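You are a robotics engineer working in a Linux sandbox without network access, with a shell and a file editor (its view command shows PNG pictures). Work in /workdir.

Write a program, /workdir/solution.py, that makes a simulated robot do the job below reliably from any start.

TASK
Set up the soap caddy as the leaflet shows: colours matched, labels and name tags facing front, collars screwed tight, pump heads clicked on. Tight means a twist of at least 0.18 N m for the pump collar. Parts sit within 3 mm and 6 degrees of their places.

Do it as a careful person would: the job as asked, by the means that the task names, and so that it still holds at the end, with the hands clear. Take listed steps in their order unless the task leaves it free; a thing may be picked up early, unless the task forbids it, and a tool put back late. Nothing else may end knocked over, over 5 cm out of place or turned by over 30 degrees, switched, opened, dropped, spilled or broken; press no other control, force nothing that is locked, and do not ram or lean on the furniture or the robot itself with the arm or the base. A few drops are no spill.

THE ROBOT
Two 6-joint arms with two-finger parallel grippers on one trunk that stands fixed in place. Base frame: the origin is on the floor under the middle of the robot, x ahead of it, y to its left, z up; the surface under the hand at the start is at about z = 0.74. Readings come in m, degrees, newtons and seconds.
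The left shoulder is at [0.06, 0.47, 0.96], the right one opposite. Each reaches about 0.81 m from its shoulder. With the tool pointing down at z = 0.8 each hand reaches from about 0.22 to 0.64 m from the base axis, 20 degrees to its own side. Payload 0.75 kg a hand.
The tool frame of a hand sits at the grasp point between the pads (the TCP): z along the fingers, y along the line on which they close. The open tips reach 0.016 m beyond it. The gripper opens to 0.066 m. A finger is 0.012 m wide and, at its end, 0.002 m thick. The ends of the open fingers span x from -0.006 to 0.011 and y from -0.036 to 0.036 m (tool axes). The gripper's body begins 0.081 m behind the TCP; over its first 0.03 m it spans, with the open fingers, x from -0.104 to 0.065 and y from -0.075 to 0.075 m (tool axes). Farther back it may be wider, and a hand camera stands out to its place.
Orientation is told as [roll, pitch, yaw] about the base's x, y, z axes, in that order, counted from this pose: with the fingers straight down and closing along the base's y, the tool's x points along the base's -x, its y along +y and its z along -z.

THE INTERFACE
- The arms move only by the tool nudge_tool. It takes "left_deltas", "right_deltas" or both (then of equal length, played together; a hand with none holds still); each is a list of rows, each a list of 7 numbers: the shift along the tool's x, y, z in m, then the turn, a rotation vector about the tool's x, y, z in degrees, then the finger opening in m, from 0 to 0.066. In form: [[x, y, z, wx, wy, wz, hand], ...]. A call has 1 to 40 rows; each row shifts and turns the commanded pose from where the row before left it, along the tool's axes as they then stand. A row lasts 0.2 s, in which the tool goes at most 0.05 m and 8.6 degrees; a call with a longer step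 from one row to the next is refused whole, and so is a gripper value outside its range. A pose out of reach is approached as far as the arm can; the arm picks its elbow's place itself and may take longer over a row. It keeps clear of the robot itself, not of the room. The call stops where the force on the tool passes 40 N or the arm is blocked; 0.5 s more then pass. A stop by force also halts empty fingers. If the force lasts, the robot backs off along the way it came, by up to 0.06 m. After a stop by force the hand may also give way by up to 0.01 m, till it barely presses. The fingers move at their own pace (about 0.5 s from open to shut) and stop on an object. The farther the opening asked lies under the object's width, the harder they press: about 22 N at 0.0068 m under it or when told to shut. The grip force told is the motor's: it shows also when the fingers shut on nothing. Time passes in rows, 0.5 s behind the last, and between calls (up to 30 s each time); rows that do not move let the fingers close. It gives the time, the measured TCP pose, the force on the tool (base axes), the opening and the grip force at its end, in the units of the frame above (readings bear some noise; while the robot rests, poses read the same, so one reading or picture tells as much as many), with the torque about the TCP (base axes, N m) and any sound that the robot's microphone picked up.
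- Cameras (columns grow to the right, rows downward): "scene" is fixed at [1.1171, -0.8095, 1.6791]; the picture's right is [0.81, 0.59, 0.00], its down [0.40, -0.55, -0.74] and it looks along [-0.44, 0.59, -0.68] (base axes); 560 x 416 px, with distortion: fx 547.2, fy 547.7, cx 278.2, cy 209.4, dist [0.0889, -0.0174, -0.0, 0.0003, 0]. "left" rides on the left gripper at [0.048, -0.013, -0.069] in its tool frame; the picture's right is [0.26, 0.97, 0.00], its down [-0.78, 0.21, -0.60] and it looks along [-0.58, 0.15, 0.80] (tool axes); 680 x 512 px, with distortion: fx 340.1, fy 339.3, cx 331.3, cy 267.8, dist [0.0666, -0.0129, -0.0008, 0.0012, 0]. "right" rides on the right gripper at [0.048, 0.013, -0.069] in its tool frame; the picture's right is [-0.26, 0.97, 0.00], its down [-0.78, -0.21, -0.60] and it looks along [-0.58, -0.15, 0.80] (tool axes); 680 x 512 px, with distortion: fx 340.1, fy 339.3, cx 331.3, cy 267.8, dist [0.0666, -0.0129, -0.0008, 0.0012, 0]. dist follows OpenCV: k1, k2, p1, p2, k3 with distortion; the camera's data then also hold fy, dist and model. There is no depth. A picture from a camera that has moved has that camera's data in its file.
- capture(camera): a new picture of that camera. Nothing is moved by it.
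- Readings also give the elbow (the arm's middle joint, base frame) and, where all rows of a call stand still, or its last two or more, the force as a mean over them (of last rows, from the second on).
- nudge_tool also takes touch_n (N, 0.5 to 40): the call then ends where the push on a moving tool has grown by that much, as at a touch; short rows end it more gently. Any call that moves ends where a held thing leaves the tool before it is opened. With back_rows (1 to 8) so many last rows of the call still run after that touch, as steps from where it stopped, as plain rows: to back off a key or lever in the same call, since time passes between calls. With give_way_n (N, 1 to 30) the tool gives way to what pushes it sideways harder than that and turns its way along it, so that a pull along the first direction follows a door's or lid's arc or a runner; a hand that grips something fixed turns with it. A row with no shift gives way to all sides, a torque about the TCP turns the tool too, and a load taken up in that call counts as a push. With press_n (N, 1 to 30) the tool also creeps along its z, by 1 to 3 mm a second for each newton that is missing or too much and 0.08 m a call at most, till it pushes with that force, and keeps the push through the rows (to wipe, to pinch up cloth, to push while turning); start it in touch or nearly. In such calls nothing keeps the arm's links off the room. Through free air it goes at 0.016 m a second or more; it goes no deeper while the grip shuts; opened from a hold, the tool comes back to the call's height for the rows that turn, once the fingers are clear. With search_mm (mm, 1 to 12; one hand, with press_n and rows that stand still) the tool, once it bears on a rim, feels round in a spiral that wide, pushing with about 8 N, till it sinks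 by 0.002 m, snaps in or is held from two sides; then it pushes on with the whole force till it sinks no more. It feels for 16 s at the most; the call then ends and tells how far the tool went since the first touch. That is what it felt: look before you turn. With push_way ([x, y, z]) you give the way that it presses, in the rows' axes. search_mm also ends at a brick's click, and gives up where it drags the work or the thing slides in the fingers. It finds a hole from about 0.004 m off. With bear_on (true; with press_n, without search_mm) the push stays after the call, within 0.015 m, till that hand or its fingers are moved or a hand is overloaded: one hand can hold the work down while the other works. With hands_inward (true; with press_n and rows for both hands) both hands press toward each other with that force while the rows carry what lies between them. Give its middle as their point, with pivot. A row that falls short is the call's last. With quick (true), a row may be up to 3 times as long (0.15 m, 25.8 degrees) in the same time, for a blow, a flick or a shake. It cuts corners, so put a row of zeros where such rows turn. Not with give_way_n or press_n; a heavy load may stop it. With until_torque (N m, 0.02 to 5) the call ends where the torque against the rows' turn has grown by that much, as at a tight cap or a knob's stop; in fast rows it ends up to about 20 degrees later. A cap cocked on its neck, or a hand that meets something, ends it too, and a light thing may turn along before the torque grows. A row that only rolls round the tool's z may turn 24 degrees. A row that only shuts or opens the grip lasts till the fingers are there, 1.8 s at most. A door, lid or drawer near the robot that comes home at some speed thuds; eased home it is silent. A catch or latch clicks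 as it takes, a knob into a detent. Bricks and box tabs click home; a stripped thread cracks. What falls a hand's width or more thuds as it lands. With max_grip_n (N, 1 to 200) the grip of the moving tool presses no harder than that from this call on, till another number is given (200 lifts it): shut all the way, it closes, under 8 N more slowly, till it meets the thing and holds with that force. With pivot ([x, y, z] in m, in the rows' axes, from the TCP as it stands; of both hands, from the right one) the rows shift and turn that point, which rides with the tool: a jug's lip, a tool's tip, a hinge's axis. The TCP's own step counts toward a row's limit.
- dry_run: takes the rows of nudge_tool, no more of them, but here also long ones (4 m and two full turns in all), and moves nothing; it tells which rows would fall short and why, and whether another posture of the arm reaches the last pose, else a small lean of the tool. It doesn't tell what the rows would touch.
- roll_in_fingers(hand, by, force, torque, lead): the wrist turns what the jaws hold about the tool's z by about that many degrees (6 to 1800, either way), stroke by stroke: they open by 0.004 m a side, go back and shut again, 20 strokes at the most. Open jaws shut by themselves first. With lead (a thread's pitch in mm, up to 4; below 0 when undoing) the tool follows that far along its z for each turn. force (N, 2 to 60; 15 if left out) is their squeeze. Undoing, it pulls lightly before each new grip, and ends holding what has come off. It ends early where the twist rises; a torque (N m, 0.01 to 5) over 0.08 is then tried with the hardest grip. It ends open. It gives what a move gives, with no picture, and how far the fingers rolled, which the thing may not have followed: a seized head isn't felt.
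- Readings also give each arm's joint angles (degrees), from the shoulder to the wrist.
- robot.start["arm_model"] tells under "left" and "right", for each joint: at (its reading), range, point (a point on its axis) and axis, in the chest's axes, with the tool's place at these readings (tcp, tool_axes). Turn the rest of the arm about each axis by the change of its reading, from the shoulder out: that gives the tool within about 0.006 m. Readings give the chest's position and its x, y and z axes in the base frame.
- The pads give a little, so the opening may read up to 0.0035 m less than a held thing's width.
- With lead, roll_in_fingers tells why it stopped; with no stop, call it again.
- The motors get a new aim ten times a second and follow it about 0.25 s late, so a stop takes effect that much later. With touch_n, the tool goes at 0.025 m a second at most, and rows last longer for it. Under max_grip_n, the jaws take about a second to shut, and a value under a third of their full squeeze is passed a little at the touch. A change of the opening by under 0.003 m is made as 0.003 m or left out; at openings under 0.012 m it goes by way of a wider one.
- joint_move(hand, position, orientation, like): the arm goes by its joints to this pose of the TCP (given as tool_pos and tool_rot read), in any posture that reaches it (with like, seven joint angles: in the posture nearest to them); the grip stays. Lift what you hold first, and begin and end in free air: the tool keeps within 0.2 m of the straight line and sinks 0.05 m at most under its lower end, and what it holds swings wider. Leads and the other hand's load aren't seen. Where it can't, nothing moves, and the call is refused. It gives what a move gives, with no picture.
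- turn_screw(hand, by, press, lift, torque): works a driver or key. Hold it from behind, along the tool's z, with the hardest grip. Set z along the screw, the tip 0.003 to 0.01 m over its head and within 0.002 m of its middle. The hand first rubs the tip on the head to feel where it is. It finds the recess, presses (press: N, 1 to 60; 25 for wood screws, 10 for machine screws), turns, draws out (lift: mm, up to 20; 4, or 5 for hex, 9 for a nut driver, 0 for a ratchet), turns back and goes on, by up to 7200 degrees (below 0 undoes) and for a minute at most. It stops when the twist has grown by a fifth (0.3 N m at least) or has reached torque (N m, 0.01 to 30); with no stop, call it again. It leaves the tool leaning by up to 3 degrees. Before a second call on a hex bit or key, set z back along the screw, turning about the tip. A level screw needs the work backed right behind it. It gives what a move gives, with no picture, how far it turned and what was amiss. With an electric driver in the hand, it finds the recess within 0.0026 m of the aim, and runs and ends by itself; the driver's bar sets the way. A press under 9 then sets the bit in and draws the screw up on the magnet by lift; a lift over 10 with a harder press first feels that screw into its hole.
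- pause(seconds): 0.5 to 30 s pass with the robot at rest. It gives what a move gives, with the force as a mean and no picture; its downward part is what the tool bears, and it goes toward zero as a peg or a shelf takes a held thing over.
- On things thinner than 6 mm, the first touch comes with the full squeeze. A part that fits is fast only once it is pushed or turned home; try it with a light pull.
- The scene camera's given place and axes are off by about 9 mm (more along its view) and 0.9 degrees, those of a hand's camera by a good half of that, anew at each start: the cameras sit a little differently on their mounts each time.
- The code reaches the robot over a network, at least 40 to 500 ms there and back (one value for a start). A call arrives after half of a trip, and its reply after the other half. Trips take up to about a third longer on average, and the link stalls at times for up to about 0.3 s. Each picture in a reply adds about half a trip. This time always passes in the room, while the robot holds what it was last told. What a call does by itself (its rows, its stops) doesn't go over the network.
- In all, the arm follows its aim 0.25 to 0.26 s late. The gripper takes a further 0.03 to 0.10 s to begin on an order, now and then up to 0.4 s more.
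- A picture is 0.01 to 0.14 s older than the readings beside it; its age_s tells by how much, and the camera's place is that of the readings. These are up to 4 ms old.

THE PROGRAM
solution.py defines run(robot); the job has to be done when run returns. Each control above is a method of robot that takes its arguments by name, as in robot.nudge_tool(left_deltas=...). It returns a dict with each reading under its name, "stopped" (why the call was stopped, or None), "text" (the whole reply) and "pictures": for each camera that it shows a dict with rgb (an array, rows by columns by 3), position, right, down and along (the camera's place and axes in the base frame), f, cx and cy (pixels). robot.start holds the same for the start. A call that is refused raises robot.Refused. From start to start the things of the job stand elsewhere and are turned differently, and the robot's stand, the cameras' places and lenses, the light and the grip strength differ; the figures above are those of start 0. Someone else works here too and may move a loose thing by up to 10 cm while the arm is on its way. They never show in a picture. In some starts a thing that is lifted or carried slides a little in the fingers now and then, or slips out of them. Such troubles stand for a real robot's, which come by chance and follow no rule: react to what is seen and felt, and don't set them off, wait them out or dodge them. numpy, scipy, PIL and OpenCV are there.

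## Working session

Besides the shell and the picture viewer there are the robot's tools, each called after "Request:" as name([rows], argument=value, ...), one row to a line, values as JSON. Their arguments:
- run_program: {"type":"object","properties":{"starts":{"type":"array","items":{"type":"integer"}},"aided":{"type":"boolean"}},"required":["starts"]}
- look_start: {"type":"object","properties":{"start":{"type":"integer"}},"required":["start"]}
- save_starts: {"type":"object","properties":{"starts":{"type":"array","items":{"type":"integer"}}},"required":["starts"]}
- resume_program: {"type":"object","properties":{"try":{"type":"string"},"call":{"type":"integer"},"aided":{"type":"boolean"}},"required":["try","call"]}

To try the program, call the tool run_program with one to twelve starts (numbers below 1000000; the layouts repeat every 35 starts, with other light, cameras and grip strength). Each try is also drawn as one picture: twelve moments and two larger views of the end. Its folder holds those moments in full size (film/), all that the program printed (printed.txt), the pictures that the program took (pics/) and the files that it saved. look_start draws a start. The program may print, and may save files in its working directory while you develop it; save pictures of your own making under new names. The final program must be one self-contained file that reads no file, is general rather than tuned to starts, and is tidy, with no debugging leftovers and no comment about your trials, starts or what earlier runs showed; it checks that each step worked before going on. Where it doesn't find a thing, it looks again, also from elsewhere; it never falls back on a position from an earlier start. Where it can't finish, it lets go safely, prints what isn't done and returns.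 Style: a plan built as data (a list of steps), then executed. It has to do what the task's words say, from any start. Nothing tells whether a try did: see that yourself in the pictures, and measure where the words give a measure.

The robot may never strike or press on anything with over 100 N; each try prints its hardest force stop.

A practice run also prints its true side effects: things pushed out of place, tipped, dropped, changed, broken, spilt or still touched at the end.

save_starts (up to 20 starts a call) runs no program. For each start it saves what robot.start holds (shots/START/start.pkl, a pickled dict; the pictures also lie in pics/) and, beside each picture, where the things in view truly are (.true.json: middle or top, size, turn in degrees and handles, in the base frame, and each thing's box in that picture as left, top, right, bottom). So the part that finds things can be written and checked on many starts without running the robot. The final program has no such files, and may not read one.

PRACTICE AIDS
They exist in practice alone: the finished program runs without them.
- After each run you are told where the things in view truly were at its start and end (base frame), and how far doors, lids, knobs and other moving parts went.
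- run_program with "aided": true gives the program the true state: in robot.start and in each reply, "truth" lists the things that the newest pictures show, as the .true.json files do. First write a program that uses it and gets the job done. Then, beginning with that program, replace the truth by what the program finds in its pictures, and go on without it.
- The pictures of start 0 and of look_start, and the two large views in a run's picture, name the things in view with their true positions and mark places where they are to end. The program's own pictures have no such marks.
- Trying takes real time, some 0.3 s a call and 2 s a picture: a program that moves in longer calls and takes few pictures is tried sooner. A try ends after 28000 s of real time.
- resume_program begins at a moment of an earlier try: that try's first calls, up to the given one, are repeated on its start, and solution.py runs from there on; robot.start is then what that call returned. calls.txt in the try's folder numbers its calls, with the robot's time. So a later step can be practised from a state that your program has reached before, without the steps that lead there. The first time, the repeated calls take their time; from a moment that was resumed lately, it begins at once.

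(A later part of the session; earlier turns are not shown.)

```bash
cd /workdir; cat dev/h_cell.py dev/i_find.py dev/e_parts.py
```

```text
# ---------------------------------------------------------------------- the table and what is on it

PARKED = joints_for(pose((330, 0, 110), TOOL_DOWN))[0]


class Thing(Body):
    """A part of the kit. It is lost while its place is not known, and missed by pictures that should show it."""

    def __init__(self, belief, kind, local, doubt, colour=None):
        super().__init__(belief, None, local, doubt, SHAPES[kind], TONES.get(colour or kind))
        self.kind, self.colour, self.missed = kind, colour, 0
        self.lost = self.is_fast = self.is_faint = False
        self.last_site = self.next_site = None

    def __str__(self):
        return f"{self.colour} {self.kind}" if self.colour else self.kind


def flat(shift, turn):
    """The doubt of something that stands on a level surface."""
    return spread((shift, shift, 0.05), (0.05, 0.05, turn))


def ground(x, y):
    """The height of the surface at a spot."""
    return TRAY_FLOOR * (np.abs(TRAYS - (x, y)) < TRAY_HALF).all(1).any()


def spots(xs, ys):
    return [upright(x, y, ground(x, y)) for x in xs for y in ys]


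class Cell:
    """The robot, the kit, and looking at the kit."""

    def __init__(self, robot, kit):
        """kit: the pose of the world's frame in the robot's base frame, roughly."""
        self.robot, self.belief = robot, Belief()
        self.stand = Body(self.belief, None, inverse(kit), spread(0, 0))
        self.stand.loosen(spread((14, 14, 3), (0.2, 0.2, 0.9)), kit[:3, 3])
        self.arms = {side: Arm(robot, self.belief, self.stand, side) for side in SIGN}
        for side, arm in self.arms.items():
            arm.other = self.arms["left" if side == "right" else "right"]
        self.things = [Thing(self.belief, kind, frame, spread(*doubt)) for kind, frame, doubt in FIXTURES]
        for kind, colour in LOOSE_PARTS:
            self.things.append(Thing(self.belief, kind, np.eye(4), spread(0, 0), colour))
            self.things[-1].lost = True
        self.caddy, = self.all("caddy")

    def all(self, kind, colour=None):
        return [thing for thing in self.things if thing.kind == kind and colour in (None, thing.colour)]

    def shot(self, arm):
        view = View(self.robot.capture(camera=arm.side)["pictures"][arm.side])
        return Shot(view, arm.camera, [(arm.tool, 1.0), (arm.other.tool, 2.0), (arm.other.palm, 4.0)], self.things)

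    def fit(self, shot, things):
        """Fit things to a picture, first those whose places are well known, then the others one by one.
        Returns how well each that should show there matches."""
        doubts = {thing: thing.doubt_against(thing.parent) for thing in things
                  if thing.kind != "holder" and not thing.lost and shot.may_show(thing) and len(shot.outline(thing)) >= 12}
        known = [thing for thing in doubts if doubts[thing] < 1.3]
        matches = self.fit_together(shot, known, 0.6 if known and known[0].doubt_against(shot.camera) > 6 else 0.45)
        for thing in sorted(doubts, key=doubts.get):
            if thing not in matches and (doubts[thing] < 3 or shot.share_shown(thing) > 0.55):
                matches.update(self.fit_together(shot, [thing], 0.45 if doubts[thing] < 3 else 0.65))
        for thing, match in matches.items():
            if match > 0.5:
                thing.missed = 0
            elif match < 0.3 and (thing.kind, thing.colour) in LOOSE_PARTS and shot.share_shown(thing) > 0.6:
                thing.missed += 1
        return matches

    def fit_together(self, shot, things, least):
        kept, matches = self.belief.keep(), {}
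        while things:
            matches.update(settle(self.belief, shot, things))
            worst = min(matches[thing] for thing in things)
            if worst > least:
                break
            self.belief.restore(kept)
            things = [thing for thing in things if matches[thing] > min(least, worst + 0.15)]
        return matches

    def look(self, arm, things=None):
        self.last_shot = self.shot(arm)
        return self.fit(self.last_shot, self.things if things is None else things)

    def room(self, arm=None, without=(), later=()):
        """What is in an arm's way: the things, and the other arm where it is and will later be."""
        things = [thing for thing in self.things if thing not in without
                  and not any(thing.rides_on(each.tool) for each in self.arms.values())]
        if arm is None:
            return Room(things)
        balls = arm.other.balls(np.array([arm.other.joints, *later])).reshape(-1, 4)
        tips = np.r_[carry(arm.other.frame, FINGERTIP), 25]
        return Room(things, np.vstack([balls[balls[:, 3] > 7], tips]) + [0, 0, 0, 8])

    def travel(self, arm, joints, later=()):
        """Take an arm to joint angles by a clear route. The other arm makes way if it stands in that
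        route, or where the arm will be later."""
        room = self.room(arm)
        is_free = Room([], room.balls).gaps(arm.balls(np.array([joints, *later]))).min() > 10
        path = route(arm, room, joints) if is_free or arm.other.held else None
        if path is None and not arm.other.held:
            self.park(arm.other)
            path = route(arm, self.room(arm), joints)
        if path is None:
            raise Trouble(f"no clear route for the {arm.side} arm")
        arm.fly(path)

    def park(self, arm):
        path = route(arm, self.room(arm), PARKED)
        if path is None:
            raise Trouble(f"the {arm.side} arm cannot get out of the way")
        arm.fly(path)

    def viewpoint(self, arm, point, distance, rise, across=(), later=(), spare=15.0):
        """Joint angles from which an arm's camera sees a point, as near as may be to a distance and an
        angle of rise, and square to the lines in across; None if there are none. spare: how near the
        point the line of sight may pass through things."""
        grid = np.array(list(itertools.product(distance * np.array([0.8, 1, 1.25, 1.6]), range(10, 90, 11),
                                               range(0, 360, 20), range(0, 360, 45))))
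        far, up, around, roll = grid.T
        axes = Rotation.from_euler("ZYZ", np.c_[around, -90 - up, roll], degrees=True).as_matrix() @ about("x", -8)
        back = np.c_[np.cos(np.radians(around)), np.sin(np.radians(around)), np.tan(np.radians(up))]
        cameras = np.tile(np.eye(4), (len(grid), 1, 1))
        cameras[:, :3, :3], cameras[:, :3, 3] = axes, point + far[:, None] * unit(back)
        joints, costs = arm.solve(cameras @ inverse(arm.camera.local))
        costs += 6 * np.log(far / distance) ** 2 + ((up - rise) / 20) ** 2 + 0.15 * ((joints - arm.joints) ** 2).sum(1)
        costs += 5 * sum((unit(back) @ unit(line)) ** 2 for line in across)
        order = np.argsort(costs)[:np.isfinite(costs).sum()]
        room, screens = self.room(arm, later=later), self.room(arm, [thing for thing in self.things if thing.lost], later)
        for batch in np.array_split(order, len(order) // 60 + 1) if len(order) else ():
            sight = point + np.linspace(spare, far[batch] - 20, 20).T[..., None] * unit(back[batch])[:, None]
            clear = (room.gaps(arm.balls(joints[batch]), 100.0) > arm.berth + 1) & \
                (screens.gaps(np.concatenate([sight, np.zeros(sight.shape[:2] + (1,))], -1)) > 0)
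            if clear.any():
                return joints[batch[clear.argmax()]]
        return None


# ---------------------------------------------------------------------- finding things

TABLE_HEIGHT, DOUBTFUL = 740.0, 2
SCANNED_YAWS = {"caddy": range(-60, 61, 6), "bottle": range(-45, 45, 15), "tag": range(-90, 90, 15),
                "clip": range(0, 360, 15), "head": range(0, 360, 15), "collar": [0], "pump": []}
LOOKOUTS = [(50, -290), (50, 290), (30, 0)] + [(x, y) for x in (180, -40) for y in (-400, -140, 140, 400)]
Print = namedtuple("Print", "x half_width heights plain_heights contrast faces")
PRINTED = {"bottle": Print(25.0, 12, (49, 88), (40, 96), 0.22, 4), "tag": Print(2.0, 15, (26, 28), (21, 33), 0.12, 2)}


class NotFound(Exception):
    """Something was searched for in vain."""


def square(half, pitch):
    """Points on a level grid about the origin."""
    line = np.arange(pitch / 2 - half, half, pitch)
    return np.stack(np.meshgrid(line, line, [0.0]), -1).reshape(-1, 3)


def scan(shot, body, centre, offsets, yaws, blur=2.0):
    """Try an upright body at offsets from a centre. Returns the best share of its outline on edges, and the pose."""
    best = (0.0, None)
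    for yaw in yaws:
        outline = shot.whole_outline(body, upright(*centre, yaw), max(body.shape.radius / 8, 4))
        if len(outline) > 5:
            pixels = shot.view.project(outline.seen + (offsets @ shot.camera.frame[:3, :3])[:, None])
            scores = outline.scores(pixels, blur) / len(outline)
            if scores.max() > best[0]:
                best = (scores.max(), upright(*(centre + offsets[scores.argmax()]), yaw))
    return best


def find_kit(picture):
    """The pose of the kit in the robot's base frame, from its two trays in the scene's picture; or None."""
    belief, view = Belief(), View(picture)
    shot = Shot(view, Body(belief, None, view.stated, spread(6, 0.6)))
    shape = Shape([[carry(frame, ring) for ring in SHAPES["tray"].solids[0]] for kind, frame, _ in FIXTURES[:2]])
    trays = Body(belief, None, np.eye(4), flat(40, 3), shape, TONES["tray"])
    trays.local = scan(shot, trays, np.array([520, 0, TABLE_HEIGHT]), square(260, 6.5), range(-15, 16, 3))[1]
    adjust(belief, shot, [trays], (4, 3, 2, 1.4, 1))
    return trays.frame if shot.outline(trays).match() > 0.4 else None


def print_contrast(shot, thing, frame):
    """How much brighter the front face is where its print belongs than where it is plain; 0 if not in view."""
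    x, half, *strips, _, _ = PRINTED[thing.kind]
    frame = inverse(shot.camera.frame) @ frame
    points = carry(frame, [[(x, y, z) for y in np.linspace(-half, half, 15) for z in heights] for heights in strips])
    pixels = shot.view.project(points)
    clear = (shot.view.shows(pixels) & unscreened(points.reshape(-1, 3), shot.screens(thing)).reshape(2, -1)).all(0)
    if clear.mean() < 0.5 or unit(points[0, 0]) @ frame[:3, 0] > -0.2:
        return 0.0
    return np.subtract(*sample(shot.view.tones, pixels)[:, clear, 0].mean(1))


class Finder(Cell):
    """Finding where things stand."""

    @property
    def missing(self):
        return [thing for thing in self.things if thing.lost and thing.kind != "holder"]

    def nearest_arm(self, point):
        """The arm to look at a point with: a free one if there is one."""
        return min(self.arms.values(), key=lambda arm: size(arm.shoulder.frame[:3, 3] - point) + 1e3 * bool(arm.held))

    def locate(self, thing):
        """Look at a thing from one side after another, ever less sure of its place; then search for it."""
        middle, sights = carry(thing.frame, thing.shape.middle), []
        arm = self.nearest_arm(middle)
        for attempt, arm in enumerate((arm, arm, arm.other)):
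            joints = self.viewpoint(arm, middle, 130 + thing.shape.radius, 60, sights[-1:], spare=thing.shape.radius)
            if joints is not None and not arm.held:
                arm.opening = OPEN
                self.travel(arm, joints)
                if self.look(arm).get(thing, 0) > 0.6:
                    return
                sights.append(middle - arm.camera.frame[:3, 3])
                thing.loosen(flat(3 * (attempt + 1), 4 * (attempt + 1)))
        thing.lost, thing.missed = True, 0
        self.find_lost(middle[:2])

    def review(self):
        """Make sure of the things that pictures have cast doubt on. One that has not moved just shows faintly."""
        for thing in self.things:
            if thing.missed >= DOUBTFUL and not thing.lost and not any(arm.held is thing for arm in self.arms.values()):
                print('   review', thing)
                before = thing.frame
                self.locate(thing)
                thing.is_faint = size(step_between(before, thing.frame)[:3]) < 2
        self.find_lost()

    def find_lost(self, near=None):
        """Search the table, from a spot on if one is given, till nothing is missing."""
        for spot in LOOKOUTS if near is None else [near] + sorted(LOOKOUTS, key=lambda spot: size(spot - near)):
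            if self.missing:
                self.survey(spot)
        if self.missing:
            raise NotFound("not found: " + ", ".join(map(str, self.missing)))

    def survey(self, spot):
        """Look at a spot of the table from several sides, and seek the lost things in these pictures."""
        point, shots = np.r_[spot, 15.0], []
        arm = self.nearest_arm(point)
        try:
            for distance, rise, across in ((330, 70, []), (260, 55, [(0, 1, 0)]), (260, 60, [(1, 0, 0)])):
                joints = self.viewpoint(arm, point, distance, rise, across, spare=140)
                if joints is not None:
                    arm.opening = 0.0 if arm.held else OPEN
                    self.travel(arm, joints)
                    self.look(arm)
                    shots.append(self.last_shot.frozen())
            absent = set()
            for thing in self.missing:
                if str(thing) not in absent and not self.seek(thing, point, shots):
                    absent.add(str(thing))
            dbg_survey(self, shots)
        finally:
            if shots:
                self.belief.drop_from(shots[0].camera)

    def seek(self, thing, point, shots):
        """Scan pictures for a thing about a point, and test the likeliest poses in all of them."""
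        room = self.room(without=self.missing + self.all("holder"))
        kept, best = self.belief.keep(), (0.6, None)
        for shot in shots:
            hits = []
            for centre in point + square(180, 90):
                centre[2], offsets = ground(*centre[:2]), square(45, 3)
                offsets = offsets[room.gaps(np.c_[centre + offsets + 19 * UP, np.full(len(offsets), 8)][:, None]) > 0]
                if len(offsets) and (centre - shot.camera.frame[:3, 3]) @ shot.camera.frame[:3, 2] > 120:
                    hits.append(scan(shot, thing, centre, offsets, SCANNED_YAWS[thing.kind]))
            for score, frame in sorted(hits, key=lambda hit: -hit[0])[:4]:
                if score > 0.2:
                    match = self.test(thing, frame, shots)
                    print('      hit', thing, round(score, 2), round(match, 2), thing.frame[:3, 3], round(yaw_of(thing.frame)))
                    if match > best[0]:
                        best = (match, self.belief.keep())
                    self.belief.restore(kept)
            if best[0] > 0.75:
                break
        if best[1]:
            self.belief.restore(best[1])
            thing.loosen(flat(1.5, 2))
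            if thing.kind in PRINTED:
                self.face_front(thing, shots)
        return not thing.lost

    def test(self, thing, frame, shots):
        """Put a thing at a pose, fit it to the pictures that show it, and tell how well they bear it out."""
        frame[2, 3] = ground(*frame[:2, 3])
        thing.put(None, frame, flat(3, 6))
        thing.lost = False
        shots = [shot for shot in shots if shot.may_show(thing) and shot.share_shown(thing) > 0.5]
        for shot in shots:
            self.fit_together(shot, [thing], 0.0)
        outlines = [shot.outline(thing) for shot in shots]
        return sum(outline.match() * len(outline) for outline in outlines) / (sum(map(len, outlines)) + 8)

    def face_front(self, thing, shots):
        """Of a thing's like faces, make that one its front which has the print."""
        mark = PRINTED[thing.kind]
        frames = [thing.local @ upright(0, 0, 0, 360 * k / mark.faces) for k in range(mark.faces)]
        contrasts = [max(print_contrast(shot, thing, frame) for shot in shots) for frame in frames]
        print('      print', thing, np.array(contrasts))
        if max(contrasts) > contrasts[0] + mark.contrast:
            thing.local = frames[np.argmax(contrasts)]


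# ---------------------------------------------------------------------- the kit

COLOURS = ("teal", "orange", "purple")
TONES = {"teal": unit([0, -1, 0.1]), "orange": unit([0, 0.8, -0.6]), "purple": unit([0, 0.3, 0.95]),
         "caddy": unit([0, 0.75, -0.65]), "tray": unit([0, 0.75, -0.65]), "head": -BRIGHT}
PITCH, POCKET_X, POCKET_HALF, SLOT_X, CADDY_TOP = 72.0, -10.0, 25.4, 35.1, 34.0
TRAY_HALF, TRAY_FLOOR, BOTTLE_TOP = (150.0, 135.0), 4.0, 119.0
TRAYS = np.array([(50.0, -290.0), (50.0, 290.0)])
FIXTURES = [("tray", upright(*middle, 0), ((0.3, 0.3, 0.05), 0.05)) for middle in TRAYS] + [
    ("leaflet", np.eye(4), ((2, 2, 0.05), (0.05, 0.05, 0.5))),
    ("rack", upright(-62, 290, 0), ((0.5, 0.5, 0.05), (0.05, 0.05, 0.2))),
    *[("pump", upright(-62, 290 + y, 8), ((1.5, 1.5, 0.2), (1, 1, 0))) for y in (-PITCH, 0, PITCH)]]
LOOSE_PARTS = [("caddy", None), *itertools.product(("bottle", "tag", "clip"), COLOURS),
               *itertools.product(("head", "collar", "holder"), [None] * 3)]


def kit_shapes():
    slab = box(-45.2, 45.2, -112.2, 112.2, 0, CADDY_TOP)
    holes = [ring for y in (-PITCH, 0, PITCH) for ring in (
        rounded(POCKET_HALF, POCKET_HALF, 6.1, CADDY_TOP, POCKET_X, y),
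        box(SLOT_X - 2.2, SLOT_X + 2.2, y - 22.3, y + 22.3, 0, CADDY_TOP)[1])]
    label = np.array([(25, 16.8, 92.3), (25, -16.8, 92.3), (25, -16.8, 44.8), (25, 16.8, 44.8)])
    nozzle = [circle(radius, x)[:, [2, 0, 1]] + [0, 0, z] for radius, x, z in ((5.3, 8, 16.9), (3.05, 39.5, 14.2))]
    prong = np.array([(5.3, 10.9), (-8.4, 10.9), (-11.3, 9.8), (-7.3, 7.15), (6.5, 7.15)])
    corner = np.array([(11.6, 6), (5.3, 10.9), (6.5, 7.15)])
    sheet = [np.array([(x, 210.3, z), (x - 2, 210.3, z), (x - 2, -210.3, z), (x, -210.3, z)])
             for x, z in ((-99.5, 4.4), (-251.3, 265.1))]
    return {
        "caddy": Shape([slab], [(slab[1], 1)] + [(ring, -1) for ring in holes]),
        "tray": Shape([[rounded(*TRAY_HALF, 11.8, z) for z in (0, 9.8)]]),
        "rack": Shape([box(-17.1, 17.1, -112.2, 112.2, 114.4, 118.4)], creases=True),
        "holder": Shape([box(-4, 4, -24, 24, 0, 12)]),
        "leaflet": Shape([sheet]),
        "bottle": Shape([[rounded(25, 25, 9.5, 0), rounded(25, 25, 9.5, 97.9), circle(13, 105)],
                         turned((11.7, 103), (11.7, BOTTLE_TOP))], [(circle(9.6, BOTTLE_TOP), -1), (label, 1)]),
        "tag": Shape([box(-2, 2, -22, 22, 0, 36)], creases=True),
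        "pump": Shape([turned((12.1, 111.5), (12.1, 113.1)), turned((6.6, 113.1), (6.6, 128.5)),
                       turned((3.9, 128.5), (3.9, 142), (3.1, 143)), turned((2, 70), (8, 83.4), (8, 111.5)),
                       turned((2, 0), (2, 70))], [(circle(12.1, 113.1), 0)]),
        "collar": Shape([turned((15.8, 0), (15.8, 14.8), (15.1, 16))], [(circle(6.5, 16), 0), (circle(15.1, 16), 0)]),
        "head": Shape([turned((11.8, 0), (11.8, 16)), turned((13, 16), (13, 18.9), (11, 21)), nozzle]),
        "clip": Shape([prism(piece[::way] * [1, way], 0, 12) for piece in (prong, corner) for way in (1, -1)]
                      + [prism([(11.6, 6), (6.5, 7.15), (6.5, -7.15), (11.6, -6)], 0, 12),
                         box(10.6, 24.7, -3.6, 3.6, 0, 12)]),
    }


SHAPES = kit_shapes()


def block(half_x, half_y, low, high, radius=0.0, x=0.0, y=0.0, slope=0.0):
    """An upright block with rounded sides, as its frame, its half sizes and the sides' radius."""
    return (pose((x, y, 0), about("y", slope)) @ upright(0, 0, (low + high) / 2),
            np.array([half_x, half_y, (high - low) / 2]), radius)


def rod(radius, low, high):
    return block(radius, radius, low, high, radius)


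BULK = {
    "caddy": [block(45.2, 112.2, 0, CADDY_TOP)],
    "tray": [],
    "holder": [block(6, 26, 0, 12)],
    "rack": [block(17.1, 112.2, 114, 118.4)] + [block(17.1, 3, 0, 114, y=y) for y in (-109.2, 109.2)],
    "leaflet": [block(5, 213, 0, 309, x=-98, slope=-30.2)],
    "bottle": [block(25, 25, 0, 101, 6), rod(12, 101, BOTTLE_TOP)],
    "tag": [block(2.1, 22, 0, 36)],
    "pump": [rod(2, 0, 70), rod(8, 70, 111.5), rod(12.1, 111.5, 113.1), rod(6.6, 113.1, 128.5), rod(3.9, 128.5, 143)],
    "collar": [rod(15.8, 0, 16)],
    "head": [rod(13, 0, 21), block(15, 4.5, 11, 21, x=25)],
    "clip": [block(11.5, 10.9, 0, 12), block(7, 3.6, 0, 12, x=17.7)],
}
```

```bash
cd /workdir; cat dev/f_arm.py dev/g_room.py
```

```text
# ---------------------------------------------------------------------- moving a soft arm

HINDRANCES, LINK_BALLS = ("out of reach", "leant on something"), 12


class Trouble(Exception):
    """A step did not go as it should."""


def between(start, end, share):
    return shifted(start, share * step_between(start, end))


def straight(poses, pace):
    """Poses along straight lines from the first pose through the others, about pace millimetres apart."""
    path = []
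    for start, end in zip(poses, poses[1:]):
        step = step_between(start, end)
        count = int(max(size(step[:3]), 200 * size(step[3:])) / pace) + 1
        path += [between(start, end, (k + 1) / count) for k in range(count)]


class Arm:
    """One arm. Its joints trail their aims by an amount that depends on the way they last moved, so
    every aim is set ahead by that lag, and the lag is learnt from the readings."""

    LAG = np.radians([[0.1, 0.65, 0.55, 0.12, 0.25, 0.12], [-0.1, -0.35, 0.1, -0.12, -0.1, -0.12]])
    STIFFNESS = np.array([80.0, 220.0, 200.0, 50.0, 50.0, 10.0]) * 1000

    def __init__(self, robot, belief, stand, side):
        self.robot, self.side = robot, side
        self.other = self.held = self.hold = self.free_spot = None
        self.reply, self.joints = robot.start, read_joints(side, robot.start)
        self.aim, self.ways, self.learnt = self.joints, np.zeros(6, int), np.zeros((2, 6))
        self.opening, self.width = OPEN, 1000 * robot.start[side + "_gripper_width"]
        self.shoulder = Body(belief, stand, shoulder_of(side), spread(6, 0.5))
        self.linkage = Linkage(belief, self.shoulder, self.joints)
        self.tool = Body(belief, self.linkage, np.eye(4), spread(1, 0.3), fingers(self.width))
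        self.palm = Body(belief, self.tool, np.eye(4), np.zeros((0, 0)), PALM)
        view = View(robot.start["pictures"][side])
        stated = inverse(read_tool(side, robot.start)) @ view.stated
        self.camera = Body(belief, self.tool, fit_mount(view, stated, self.width)[0], spread(0.2, 0.06))

    @property
    def frame(self):
        return self.tool.frame

    @property
    def berth(self):
        """How far the arm should keep from things on its way: the farther, the less sure its own place is."""
        return 12 + 1.5 * self.tool.doubt_against(None)

    def solve(self, tools):
        """The joint readings at which the tool truly has these poses, and what they cost."""
        true, span = joints_for(inverse(self.shoulder.frame) @ tools @ inverse(self.tool.local))
        joints = true
        for _ in range(2):
            joints = joints + true - self.linkage.true_joints(joints)
        return joints, strain(joints, span)

    def balls(self, joints, opening=None):
        """Balls that cover the arm and what it holds, for rows of joint angles."""
        frames = [self.shoulder.frame @ frame for frame in chain(self.linkage.true_joints(joints))]
        hand = hand_balls(self.width if opening is None else opening)
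        if self.held and opening is None:
            skin = skin_of(self.held.kind, self.held.local)
            hand = np.vstack([hand, np.c_[skin, np.full(len(skin), 2.0)]])
        parts = [(frames[1], [(x, 0, 0, 58) for x in (180, 240, 300)]),
                 (frames[2], [(x, 0, 0, 42) for x in range(60, 301, 30)]), (frames[6] @ self.tool.local, hand)]
        return np.concatenate([np.concatenate([
            np.array(balls)[:, :3] @ frame[:, :3, :3].transpose(0, 2, 1) + frame[:, None, :3, 3],
            np.tile(np.array(balls)[:, 3:], (len(joints), 1, 1))], -1) for frame, balls in parts], 1)

    def lag(self, joints, ways):
        """How far each joint rests from its aim after moving down (way 0) or up (way 1)."""
        frames = chain(joints)
        heading = frames[0][:3, 0]
        load = heading @ (0.006 * frames[2] + 0.0105 * frames[4] + 0.004 * frames[6])[:3, 3]
        lag = self.LAG + self.learnt
        lag[:, 1] += np.radians([0.16, 0.1]) * load
        return lag[ways, np.arange(6)]

    def learn(self, miss, gain):
        miss = np.clip(miss, -0.012, 0.012)
        self.learnt[self.ways, np.arange(6)] += gain * miss
        self.learnt[1 - self.ways, np.arange(6)] += 0.4 * gain * miss
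        self.learnt = np.clip(self.learnt, -0.02, 0.02)

    def note(self, reply):
        for arm in (self, self.other):
            arm.reply, arm.width = reply, 1000 * reply[arm.side + "_gripper_width"]
            arm.tool.shape = fingers(arm.width)
            arm.joints = read_joints(arm.side, reply)
            arm.linkage.moved_to(arm.joints)

    def check(self, may_stop=False):
        """Raise if the last call lost what is held, or ended early when it should not."""
        cut_short = self.reply["stopped"] or next((words for words in HINDRANCES if words in self.reply["text"]), None)
        if cut_short:
            self.aim = self.joints
        if self.held and not self.opening and self.width < 0.4 * self.hold.width:
            raise Trouble(f"the {self.held} slipped out of the fingers")
        if cut_short and not may_stop:
            raise Trouble(f"the {self.side} arm was held up: {cut_short}")
        return not cut_short

    def send(self, aims, still=0, **options):
        """Play aims of the joints as rows of the tool; False if a stop that was asked for came."""
        rows, last = [], chain(self.aim)[6]
        for aim in aims:
            target = chain(aim)[6]
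            step = step_between(np.eye(4), inverse(last) @ target)
            count = int(max(size(step[:3]) / 48, np.degrees(size(step[3:])) / 8.4)) + 1
            start = last
            for k in range(count):
                now = between(start, target, (k + 1) / count)
                step = step_between(np.eye(4), inverse(last) @ now)
                rows.append(np.r_[step[:3] / 1000, np.degrees(step[3:]), self.opening / 1000].tolist())
                last = now
        rows += [[0.0] * 6 + [self.opening / 1000]] * still
        self.aim = aims[-1] if aims else self.aim
        for first in range(0, len(rows), 40):
            self.note(self.robot.nudge_tool(**{self.side + "_deltas": rows[first:first + 40]}, **options))
            if not self.check(may_stop="until_torque" in options):
                return False
        return True

    def follow(self, path, exact=True, free=True, start=None, **options):
        """Move through joint angles. If exact, a joint that reverses first takes up its play.
        free: nothing is touched, so that what is missed at the end is lag."""
        aims, last, moved = [], self.joints if start is None else start, np.zeros(6, bool)
        self.asked = path[-1]
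        for joints in path:
            if (joints < LIMITS[0]).any() or (joints > LIMITS[1]).any() or np.abs(joints - last).max() > 0.5:
                raise Trouble(f"the {self.side} arm cannot go that way")
            moving = np.abs(joints - last) > np.radians(0.01)
            ways = np.where(moving, joints > last, self.ways).astype(int)
            lag = self.lag(joints, ways)
            if exact and (ways != self.ways)[:3].any():
                aims.append(last - lag)
            aims.append(joints - lag)
            last, self.ways, moved = np.where(moving, joints, last), ways, moved | moving
        arrived = self.send(aims, still=int(exact), **options)
        if arrived and free:
            self.learn((self.joints - path[-1]) * moved, 0.6)
        return arrived

    def fly(self, path):
        """Follow a route through free air, and remember where it ends as a spot to come back to."""
        self.free_spot = None
        self.follow(path, exact=False)
        self.free_spot = carry(self.frame, FINGERTIP)

    def back_out(self):
        """Draw the hand back to where it came from, or else lift it."""
        shift = 30 * UP if self.free_spot is None else self.free_spot - carry(self.frame, FINGERTIP)
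        if size(shift) > 3:
            self.line(pose(shift) @ self.frame, pace=8, free=False)

    def miss(self, target, point):
        """The step that would bring the tool to a pose, about a point of the tool."""
        return step_between(self.frame @ pose(point), target @ pose(point))

    def line(self, *targets, pace=20.0, **options):
        """Move the tool along straight lines, by about pace millimetres a row."""
        return self.follow(list(self.solve(straight([self.frame, *targets], pace))[0]), **options)

    def reach(self, target, within, point=FINGERTIP):
        """Go straight to a pose nearby, and correct what is missed."""
        for _ in range(3):
            self.line(target, pace=6)
            if size(self.miss(target, point)[:3]) < within:
                return

    def glide(self, *targets, pace=2.0):
        """Go on slowly in touch with something: from the pose last asked for, not from the one reached."""
        start = self.shoulder.frame @ chain(self.linkage.true_joints(self.asked))[6] @ self.tool.local
        self.follow(list(self.solve(straight([start, *targets], pace))[0]), free=False, start=self.asked)

    def grip(self, opening, **options):
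        self.opening = float(opening)
        self.send([], still=1, **options)

    def aim_at(self, aim):
        """Give the joints an absolute aim nearby: it is met more exactly than the end of a row."""
        if np.abs(aim - self.joints).max() > 0.35:
            raise Trouble(f"the {self.side} arm is far from where it should be")
        tool, sign = shoulder_of(self.side) @ chain(aim)[6], SIGN[self.side]
        try:
            reply = self.robot.joint_move(
                hand=self.side, position=(tool[:3, 3] / 1000).tolist(),
                orientation=Rotation.from_matrix(tool[:3, :3] @ TOOL_DOWN).as_euler("xyz", degrees=True).tolist(),
                like=np.insert(np.degrees(aim) * [sign, 1, 1, sign, 1, sign], 2, 0).tolist())
        except self.robot.Refused:
            self.send([aim], still=1)
        else:
            self.aim = aim
            self.note(reply)
            self.check()

    def relax(self):
        """Aim at where the arm is, so that it presses on nothing."""
        self.aim_at(self.joints - self.lag(self.joints, np.zeros(6, int)) / 2
                    - self.lag(self.joints, np.ones(6, int)) / 2)

    def twist(self):
        """The torque against a clockwise turn about the vertical, from the last joint: it has the least friction."""
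        axis = read_tool(self.side, self.reply)[:3, 2]
        return self.reply[self.side + "_moment"] @ axis / axis[2]

    def give(self, joints, force, point):
        """How far the joints yield when a point of the tool pushes with a force (world axes)."""
        frames = chain(joints)
        force = self.shoulder.frame[:3, :3].T @ force
        return jacobian(frames).T @ np.r_[force, np.cross(frames[6][:3, :3] @ point, force)] / self.STIFFNESS

    def press(self, target, force=np.zeros(3), point=FINGERTIP):
        """Go on to a pose, so as to push there with a force."""
        joints = self.solve(target)[0]
        self.aim_at(joints - self.lag(joints, self.ways) + self.give(joints, force, point))

    def shove(self, target, point):
        """Go straight to a pose against friction, pushing the harder along the way the more the tool trails."""
        start, way, force = self.frame, self.miss(target, point)[:3], 7.0
        count = int(size(way) / 10) + 1
        self.ways = (self.solve(target)[0] > self.joints).astype(int)
        for k in range(1, count + 5):
            goal = between(start, target, min(k / count, 1))
            joints, last = self.solve(goal)[0], self.aim
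            aim = joints - self.lag(joints, self.ways) + self.give(joints, force * unit(way), point)
            self.send([last + share * (aim - last) for share in (0.33, 0.67, 1)], still=1)
            behind = self.miss(goal, point)[:3] @ unit(way)
            if k >= count and behind < 2:
                return
            force = np.clip(force + 0.5 * behind, 0, 20)


# ---------------------------------------------------------------------- keeping clear of things

SURROUNDINGS = [block(900, 900, -100, 0), block(900, 200, 0, 65, y=645), block(900, 200, 0, 65, y=-645),
                block(200, 900, 0, 65, x=450), block(200, 900, 0, 65, x=-440),
                *[block(*TRAY_HALF, -20, TRAY_FLOOR, 0, x, y) for x, y in TRAYS],
                *[rim for x, y in TRAYS for way in (1, -1) for rim in (
                    block(2, 135, 0, 10, 0, x + 148 * way, y), block(150, 2, 0, 10, 0, x, y + 133 * way))]]
RAISE_HAND, WANDERING = np.radians([0, -1, 0, 0, 1, 0]), np.radians([15, 15, 15, 30, 25, 35])


def skin_of(kind, frame, spacing=14.0):
    """Points all over the bulk of a thing."""
    points = []
    for centre, half, radius in BULK[kind]:
        grid = np.stack(np.meshgrid(*[np.linspace(-h, h, int(2 * h / spacing) + 2) for h in half]), -1).reshape(-1, 3)
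        grid = grid[(np.abs(grid) > half - 1e-6).any(1)]
        core = np.clip(grid[:, :2], radius - half[:2], half[:2] - radius)
        grid[:, :2] = core + radius * unit(grid[:, :2] - core)
        points.append(carry(frame @ centre, grid))
    return np.vstack(points)


class Room:
    """The table and the things on it as blocks, and balls that stand for an arm. A lost thing may be anywhere."""

    def __init__(self, things, balls=np.zeros((0, 4))):
        blocks = SURROUNDINGS + [(thing.frame @ centre, half, radius) for thing in things if not thing.lost
                                 for centre, half, radius in BULK[thing.kind]]
        lost = [thing for thing in things if thing.lost and thing.kind != "holder"]
        heights = [thing.shape.start[:, 2].max() + (TRAY_FLOOR if thing.lost else thing.frame[2, 3])
                   for thing in things if thing in lost or any(map(thing.rides_on, lost))]
        blocks += [block(900, 900, 0, max(heights))] if heights else []
        self.blocks = [(inverse(frame), half, radius) for frame, half, radius in blocks]
        self.middles = np.array([frame[:3, 3] for frame, _, _ in blocks])
        self.extents = np.array([np.abs(frame[:3, :3]) @ half for frame, half, _ in blocks])
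        self.balls = balls

    def gaps(self, balls, enough=30.0):
        """How far each set of balls (..., ball, 4) keeps from everything; no more is told than enough."""
        flat = balls.reshape(-1, 4)
        gaps = np.full(len(flat), enough)
        low, high = (flat[:, :3] - flat[:, 3:] - enough).T.copy(), (flat[:, :3] + flat[:, 3:] + enough).T.copy()
        for (back, half, radius), middle, extent in zip(self.blocks, self.middles, self.extents):
            near = np.flatnonzero(low[2] < middle[2] + extent[2])
            for axis in (1, 0):
                near = near[(low[axis, near] < (middle + extent)[axis]) & (high[axis, near] > (middle - extent)[axis])]
            if len(near):
                beyond = np.abs(carry(back, flat[near, :3])) - half
                side = beyond[:, :2] + radius
                side = np.hypot(*np.maximum(side, 0).T) + np.minimum(side.max(1), 0) - radius
                gap = np.hypot(np.maximum(side, 0), np.maximum(beyond[:, 2], 0))
                gap += np.minimum(np.maximum(side, beyond[:, 2]), 0)
                gaps[near] = np.minimum(gaps[near], gap - flat[near, 3])
        if len(self.balls):
            apart = cdist(flat[:, :3], self.balls[:, :3]) - self.balls[:, 3]
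            gaps = np.minimum(gaps, apart.min(1) - flat[:, 3])
        return gaps.reshape(balls.shape[:-1]).min(-1)


def eased(waypoints, pace=1.0):
    """Joint angles, row by row, along straight legs that start and end gently."""
    rows = []
    for start, end in zip(waypoints, waypoints[1:]):
        tools = chain(start + np.linspace(0, 1, 9)[:, None] * (end - start))[6]
        length = np.linalg.norm(np.diff(tools[:, :3, 3], axis=0), axis=1).sum()
        count = int(max(length / 28, np.degrees(np.abs(end - start)).max() / 6.5) / pace) + 2
        share = np.arange(1, count + 1) / count
        rows += list(start + (share - 0.1 * np.sin(2 * np.pi * share))[:, None] * (end - start))
    return np.array(rows)


def is_easy(joints):
    return np.isfinite(strain(joints, size(chain(joints)[4][:3, 3])))


def grown_way(start, end, is_clear):
    """Waypoints from a tree of clear legs that is grown at random from either end; or None."""
    chance, trees = np.random.default_rng(0), ([[start]], [[end]])
    for turn in range(800):
        tree, other = trees[::1 - turn % 2 * 2]
        aim = start + chance.uniform() * (end - start) + 8 * RAISE_HAND + WANDERING * chance.normal(size=6)
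        branch = min(tree, key=lambda branch: size((branch[-1] - aim) / WANDERING))
        branch = branch + [branch[-1] + chance.uniform(0.05, 0.7) * unit(aim - branch[-1])]
        if is_easy(branch[-1]) and is_clear(branch[-2:]):
            tree.append(branch)
            rest = min(other, key=lambda rest: size((rest[-1] - branch[-1]) / WANDERING))
            if is_clear([branch[-1], rest[-1]]):
                return (branch + rest[::-1])[::1 - turn % 2 * 2]
    return None


def shortened(way, is_clear):
    """The way without the waypoints that it can do without."""
    if len(way) < 3:
        return way
    farthest = next((k for k in range(len(way) - 1, 1, -1) if is_clear([way[0], way[k]])), 1)
    return way[:1] + shortened(way[farthest:], is_clear)


def route(arm, room, end):
    """Joint angles that lead an arm, with what it holds, clear of the room to other angles; or None.
    Only near its ends may the route come as close to things as the ends do."""
    start = arm.joints
    at_ends = room.gaps(arm.balls(np.array([start, end])), arm.berth + 2) - 1.5
    lifted = [[start] + [start + a * RAISE_HAND] * (a > 0) + [end + b * RAISE_HAND] * (b > 0) + [end]
              for a, b in sorted(itertools.product((0, 5, 10, 18, 28), repeat=2), key=sum)]
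    for berth, widening in ((arm.berth, 40.0), (arm.berth / 2, 0.0)):
        def is_clear(way):
            return all(map(is_easy, way[1:-1])) and all(
                (room.gaps(arm.balls(rows), berth + 1)
                 > np.minimum((at_ends + widening * cdist(rows, [start, end], "chebyshev")).min(1), berth)).all()
                for rows in (eased(way, pace) for pace in (2.0, 0.3)))

        way = next(filter(is_clear, lifted), None) or grown_way(start, end, is_clear)
        if way:
            return list(eased(shortened(way, is_clear)))
    return None
```

```bash
cd /workdir/tmp; cat r3.py; echo ------; cat dry7.py; echo ------; cat ld.py; echo -----; cat ed.py; cat ../mk.sh; cat ../exp/full.py; nproc
```

```text
from ld import *
import time,sys
def show(cell,t,goals):
    arms=cell.arms.values(); room=cell.room(without=[t])
    print(t,t.frame[:3,3].round(0),round(yaw_of(t.frame)),'parent',t.parent,'stand',cell.stand.frame[:3,3].round(0),round(yaw_of(cell.stand.frame),1),'caddy',cell.caddy.frame[:2,3].round(0),round(yaw_of(cell.caddy.frame),1))
    src=Site(None,t.frame,FITS[t.kind].lift*UP)
    for name,site in(('src',src),('goal',goals[0])):
        for a in arms:
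            H=HOLDS[t.kind]; c0=hold_costs(a,room,H,[site],False)[0]; c1=hold_costs(a,room,H,[site])[0]
            print('  ',name,a.side,'kin',np.isfinite(c0).sum(),round(c0.min(),1),'free',np.isfinite(c1).sum(),round(c1.min(),1), desc(Leg(a,H[c1.argmin()],site,c1.min()),t) if name=='src' and np.isfinite(c1.min()) else '')
    t0=time.time(); leg=cell.first_leg(t,goals); print('  leg',leg.cost,leg.arm and (desc(leg,t),leg.site.frame[:3,3].round(0)),round(time.time()-t0,1))
if __name__=='__main__':
  for run,k,kind,col in (('100',21,'clip','purple'),('104',21,'clip','purple'),('43',21,'clip','purple'),('103',21,'clip','purple'),('92',22,'clip','orange')):
    cell=load_state(f'/workdir/runs/051_start{run}/s{k}.pkl'); print('#',run)
    show(cell,cell.part_for(kind,col),cell.places(kind,col))
------
from stub import *
import builtins
def plan(cell,carries):
    out=[]
    for kind,c in carries:
        th,goals=cell.part_for(kind,c),cell.places(kind,c); leg=cell.first_leg(th,goals)
        out.append(desc(leg,th)+(f'P{len(leg.passes)}' if leg.passes else '')+(('*' if leg.site.base is None else '+') if leg.arm and not any(leg.site is g for g in goals) else ''))
        if leg.passes:
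            a=leg.arm; a.held,a.hold=th,leg.hold; th.put(a.tool,inverse(leg.hold.tool),spread(0,0))
            for h in leg.passes:
                q=plan_meeting(a,cell.room(),h); out[-1]+='!' if q is None else '.'
                a.held=None; a=a.other; a.held,a.hold=th,h; th.put(a.tool,inverse(h.tool),spread(0,0))
            a.held=None
        th.put(goals[0].base,goals[0].seat.copy(),spread(0,0))
    return ' '.join(out)
for n in map(int,sys.argv[1].split(',')):
    cell=stub(n); t0=time.time(); moved=[]
    def bring(b,goals):
        leg=cell.first_leg(b,goals); b.local=leg.site.frame; moved.append((str(b),leg.site.frame[:2,3],desc(leg,b)))
    cell.bring=bring
    for c in COLOURS: cell.clear_way(c)
    costs=[cell.rehearse(CARRIES['tag'],s,AFTER_TAGS) for s in CADDY_SPOTS]; cell.caddy.local=CADDY_SPOTS[np.argmin(costs)]
    print(n,cell.K[:2,3].round(),moved,np.round(costs,1),cell.caddy.local[:2,3],plan(cell,CARRIES['tag']))
    costs=[cell.rehearse(AFTER_TAGS,s,()) for s in CADDY_SPOTS]; cell.caddy.local=CADDY_SPOTS[np.argmin(costs)]
    print('    ',np.round(costs),cell.caddy.local[:2,3],plan(cell,AFTER_TAGS),round(time.time()-t0))
------
from stub import *
import io
def load_state(path):
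    class U(pickle.Unpickler):
        def persistent_load(self,p): return globals()[p[1]] if p[0]=='class' else SHAPES[p[1]]
        def find_class(self,m,n): return globals()[n] if n in globals() and isinstance(globals()[n],type) and not m.startswith('numpy') else super().find_class(m,n)
    cell=U(io.BytesIO(pickle.load(open(path,'rb')))).load()
    for a in cell.arms.values(): a.other=cell.arms['left' if a.side=='right' else 'right']
    return cell
-----
def sub(f,a,b,n=1):
    p='/workdir/dev/'+f; s=open(p).read(); assert s.count(a)>=1,(f,a); assert n==0 or s.count(a)==1,('many',f,a); open(p,'w').write(s.replace(a,b))
def cut(f,a,b,new):
    """replace from marker a up to (not including) marker b"""
    p='/workdir/dev/'+f; s=open(p).read(); assert s.count(a)==1,(f,a,s.count(a)); i=s.index(a); j=len(s) if b is None else s.index(b,i+1); open(p,'w').write(s[:i]+new+s[j:])
#!/bin/bash
# mk.sh [run_folder step] : dev build, optionally resuming before a step of an earlier run; LAST=n stops after a step
cd /workdir
if [ -n "$1" ]; then c=$(grep -a "^SAVED s$2 " runs/$1/log.txt | awk '{print $4}'); r="('/workdir/runs/$1/s$2.pkl',$2,$c)"; echo "resume $1 call $c"; else r=None; fi
(echo "RESUME=$r; LAST=${LAST:-99}; $EXTRA"; cat exp/full.py) > tmp/cur.py; ./build.sh tmp/cur.py
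_attempt=Job.attempt
def attempt(cell,step):
    k=PLAN.index(step)
    print('STEP',k,step.text,'call',cell.robot.calls,'t',max(a.reply['time'] for a in cell.arms.values()),'cpu',round(time.process_time()))
    trouble=_attempt(cell,step)
    if not trouble: save_state(cell,f's{k+1}')
    return trouble
Job.attempt=attempt
def run(robot):
    robot=Counted(robot); first=0
    if RESUME:
        first,robot.calls=RESUME[1:]; cell=load_state(RESUME[0],robot)
    else:
        cell=Job(robot,find_kit(robot.start['pictures']['scene']))
        cell.K=kit_of(robot.start['truth']) if 'truth' in robot.start else np.eye(4)
    robot.truth=robot.start.get('truth',[])
    cell.work(PLAN[first:LAST+1])
    print('DONE','call',robot.calls,'t',max(a.reply['time'] for a in cell.arms.values()),'cpu',round(time.process_time()))
2
```

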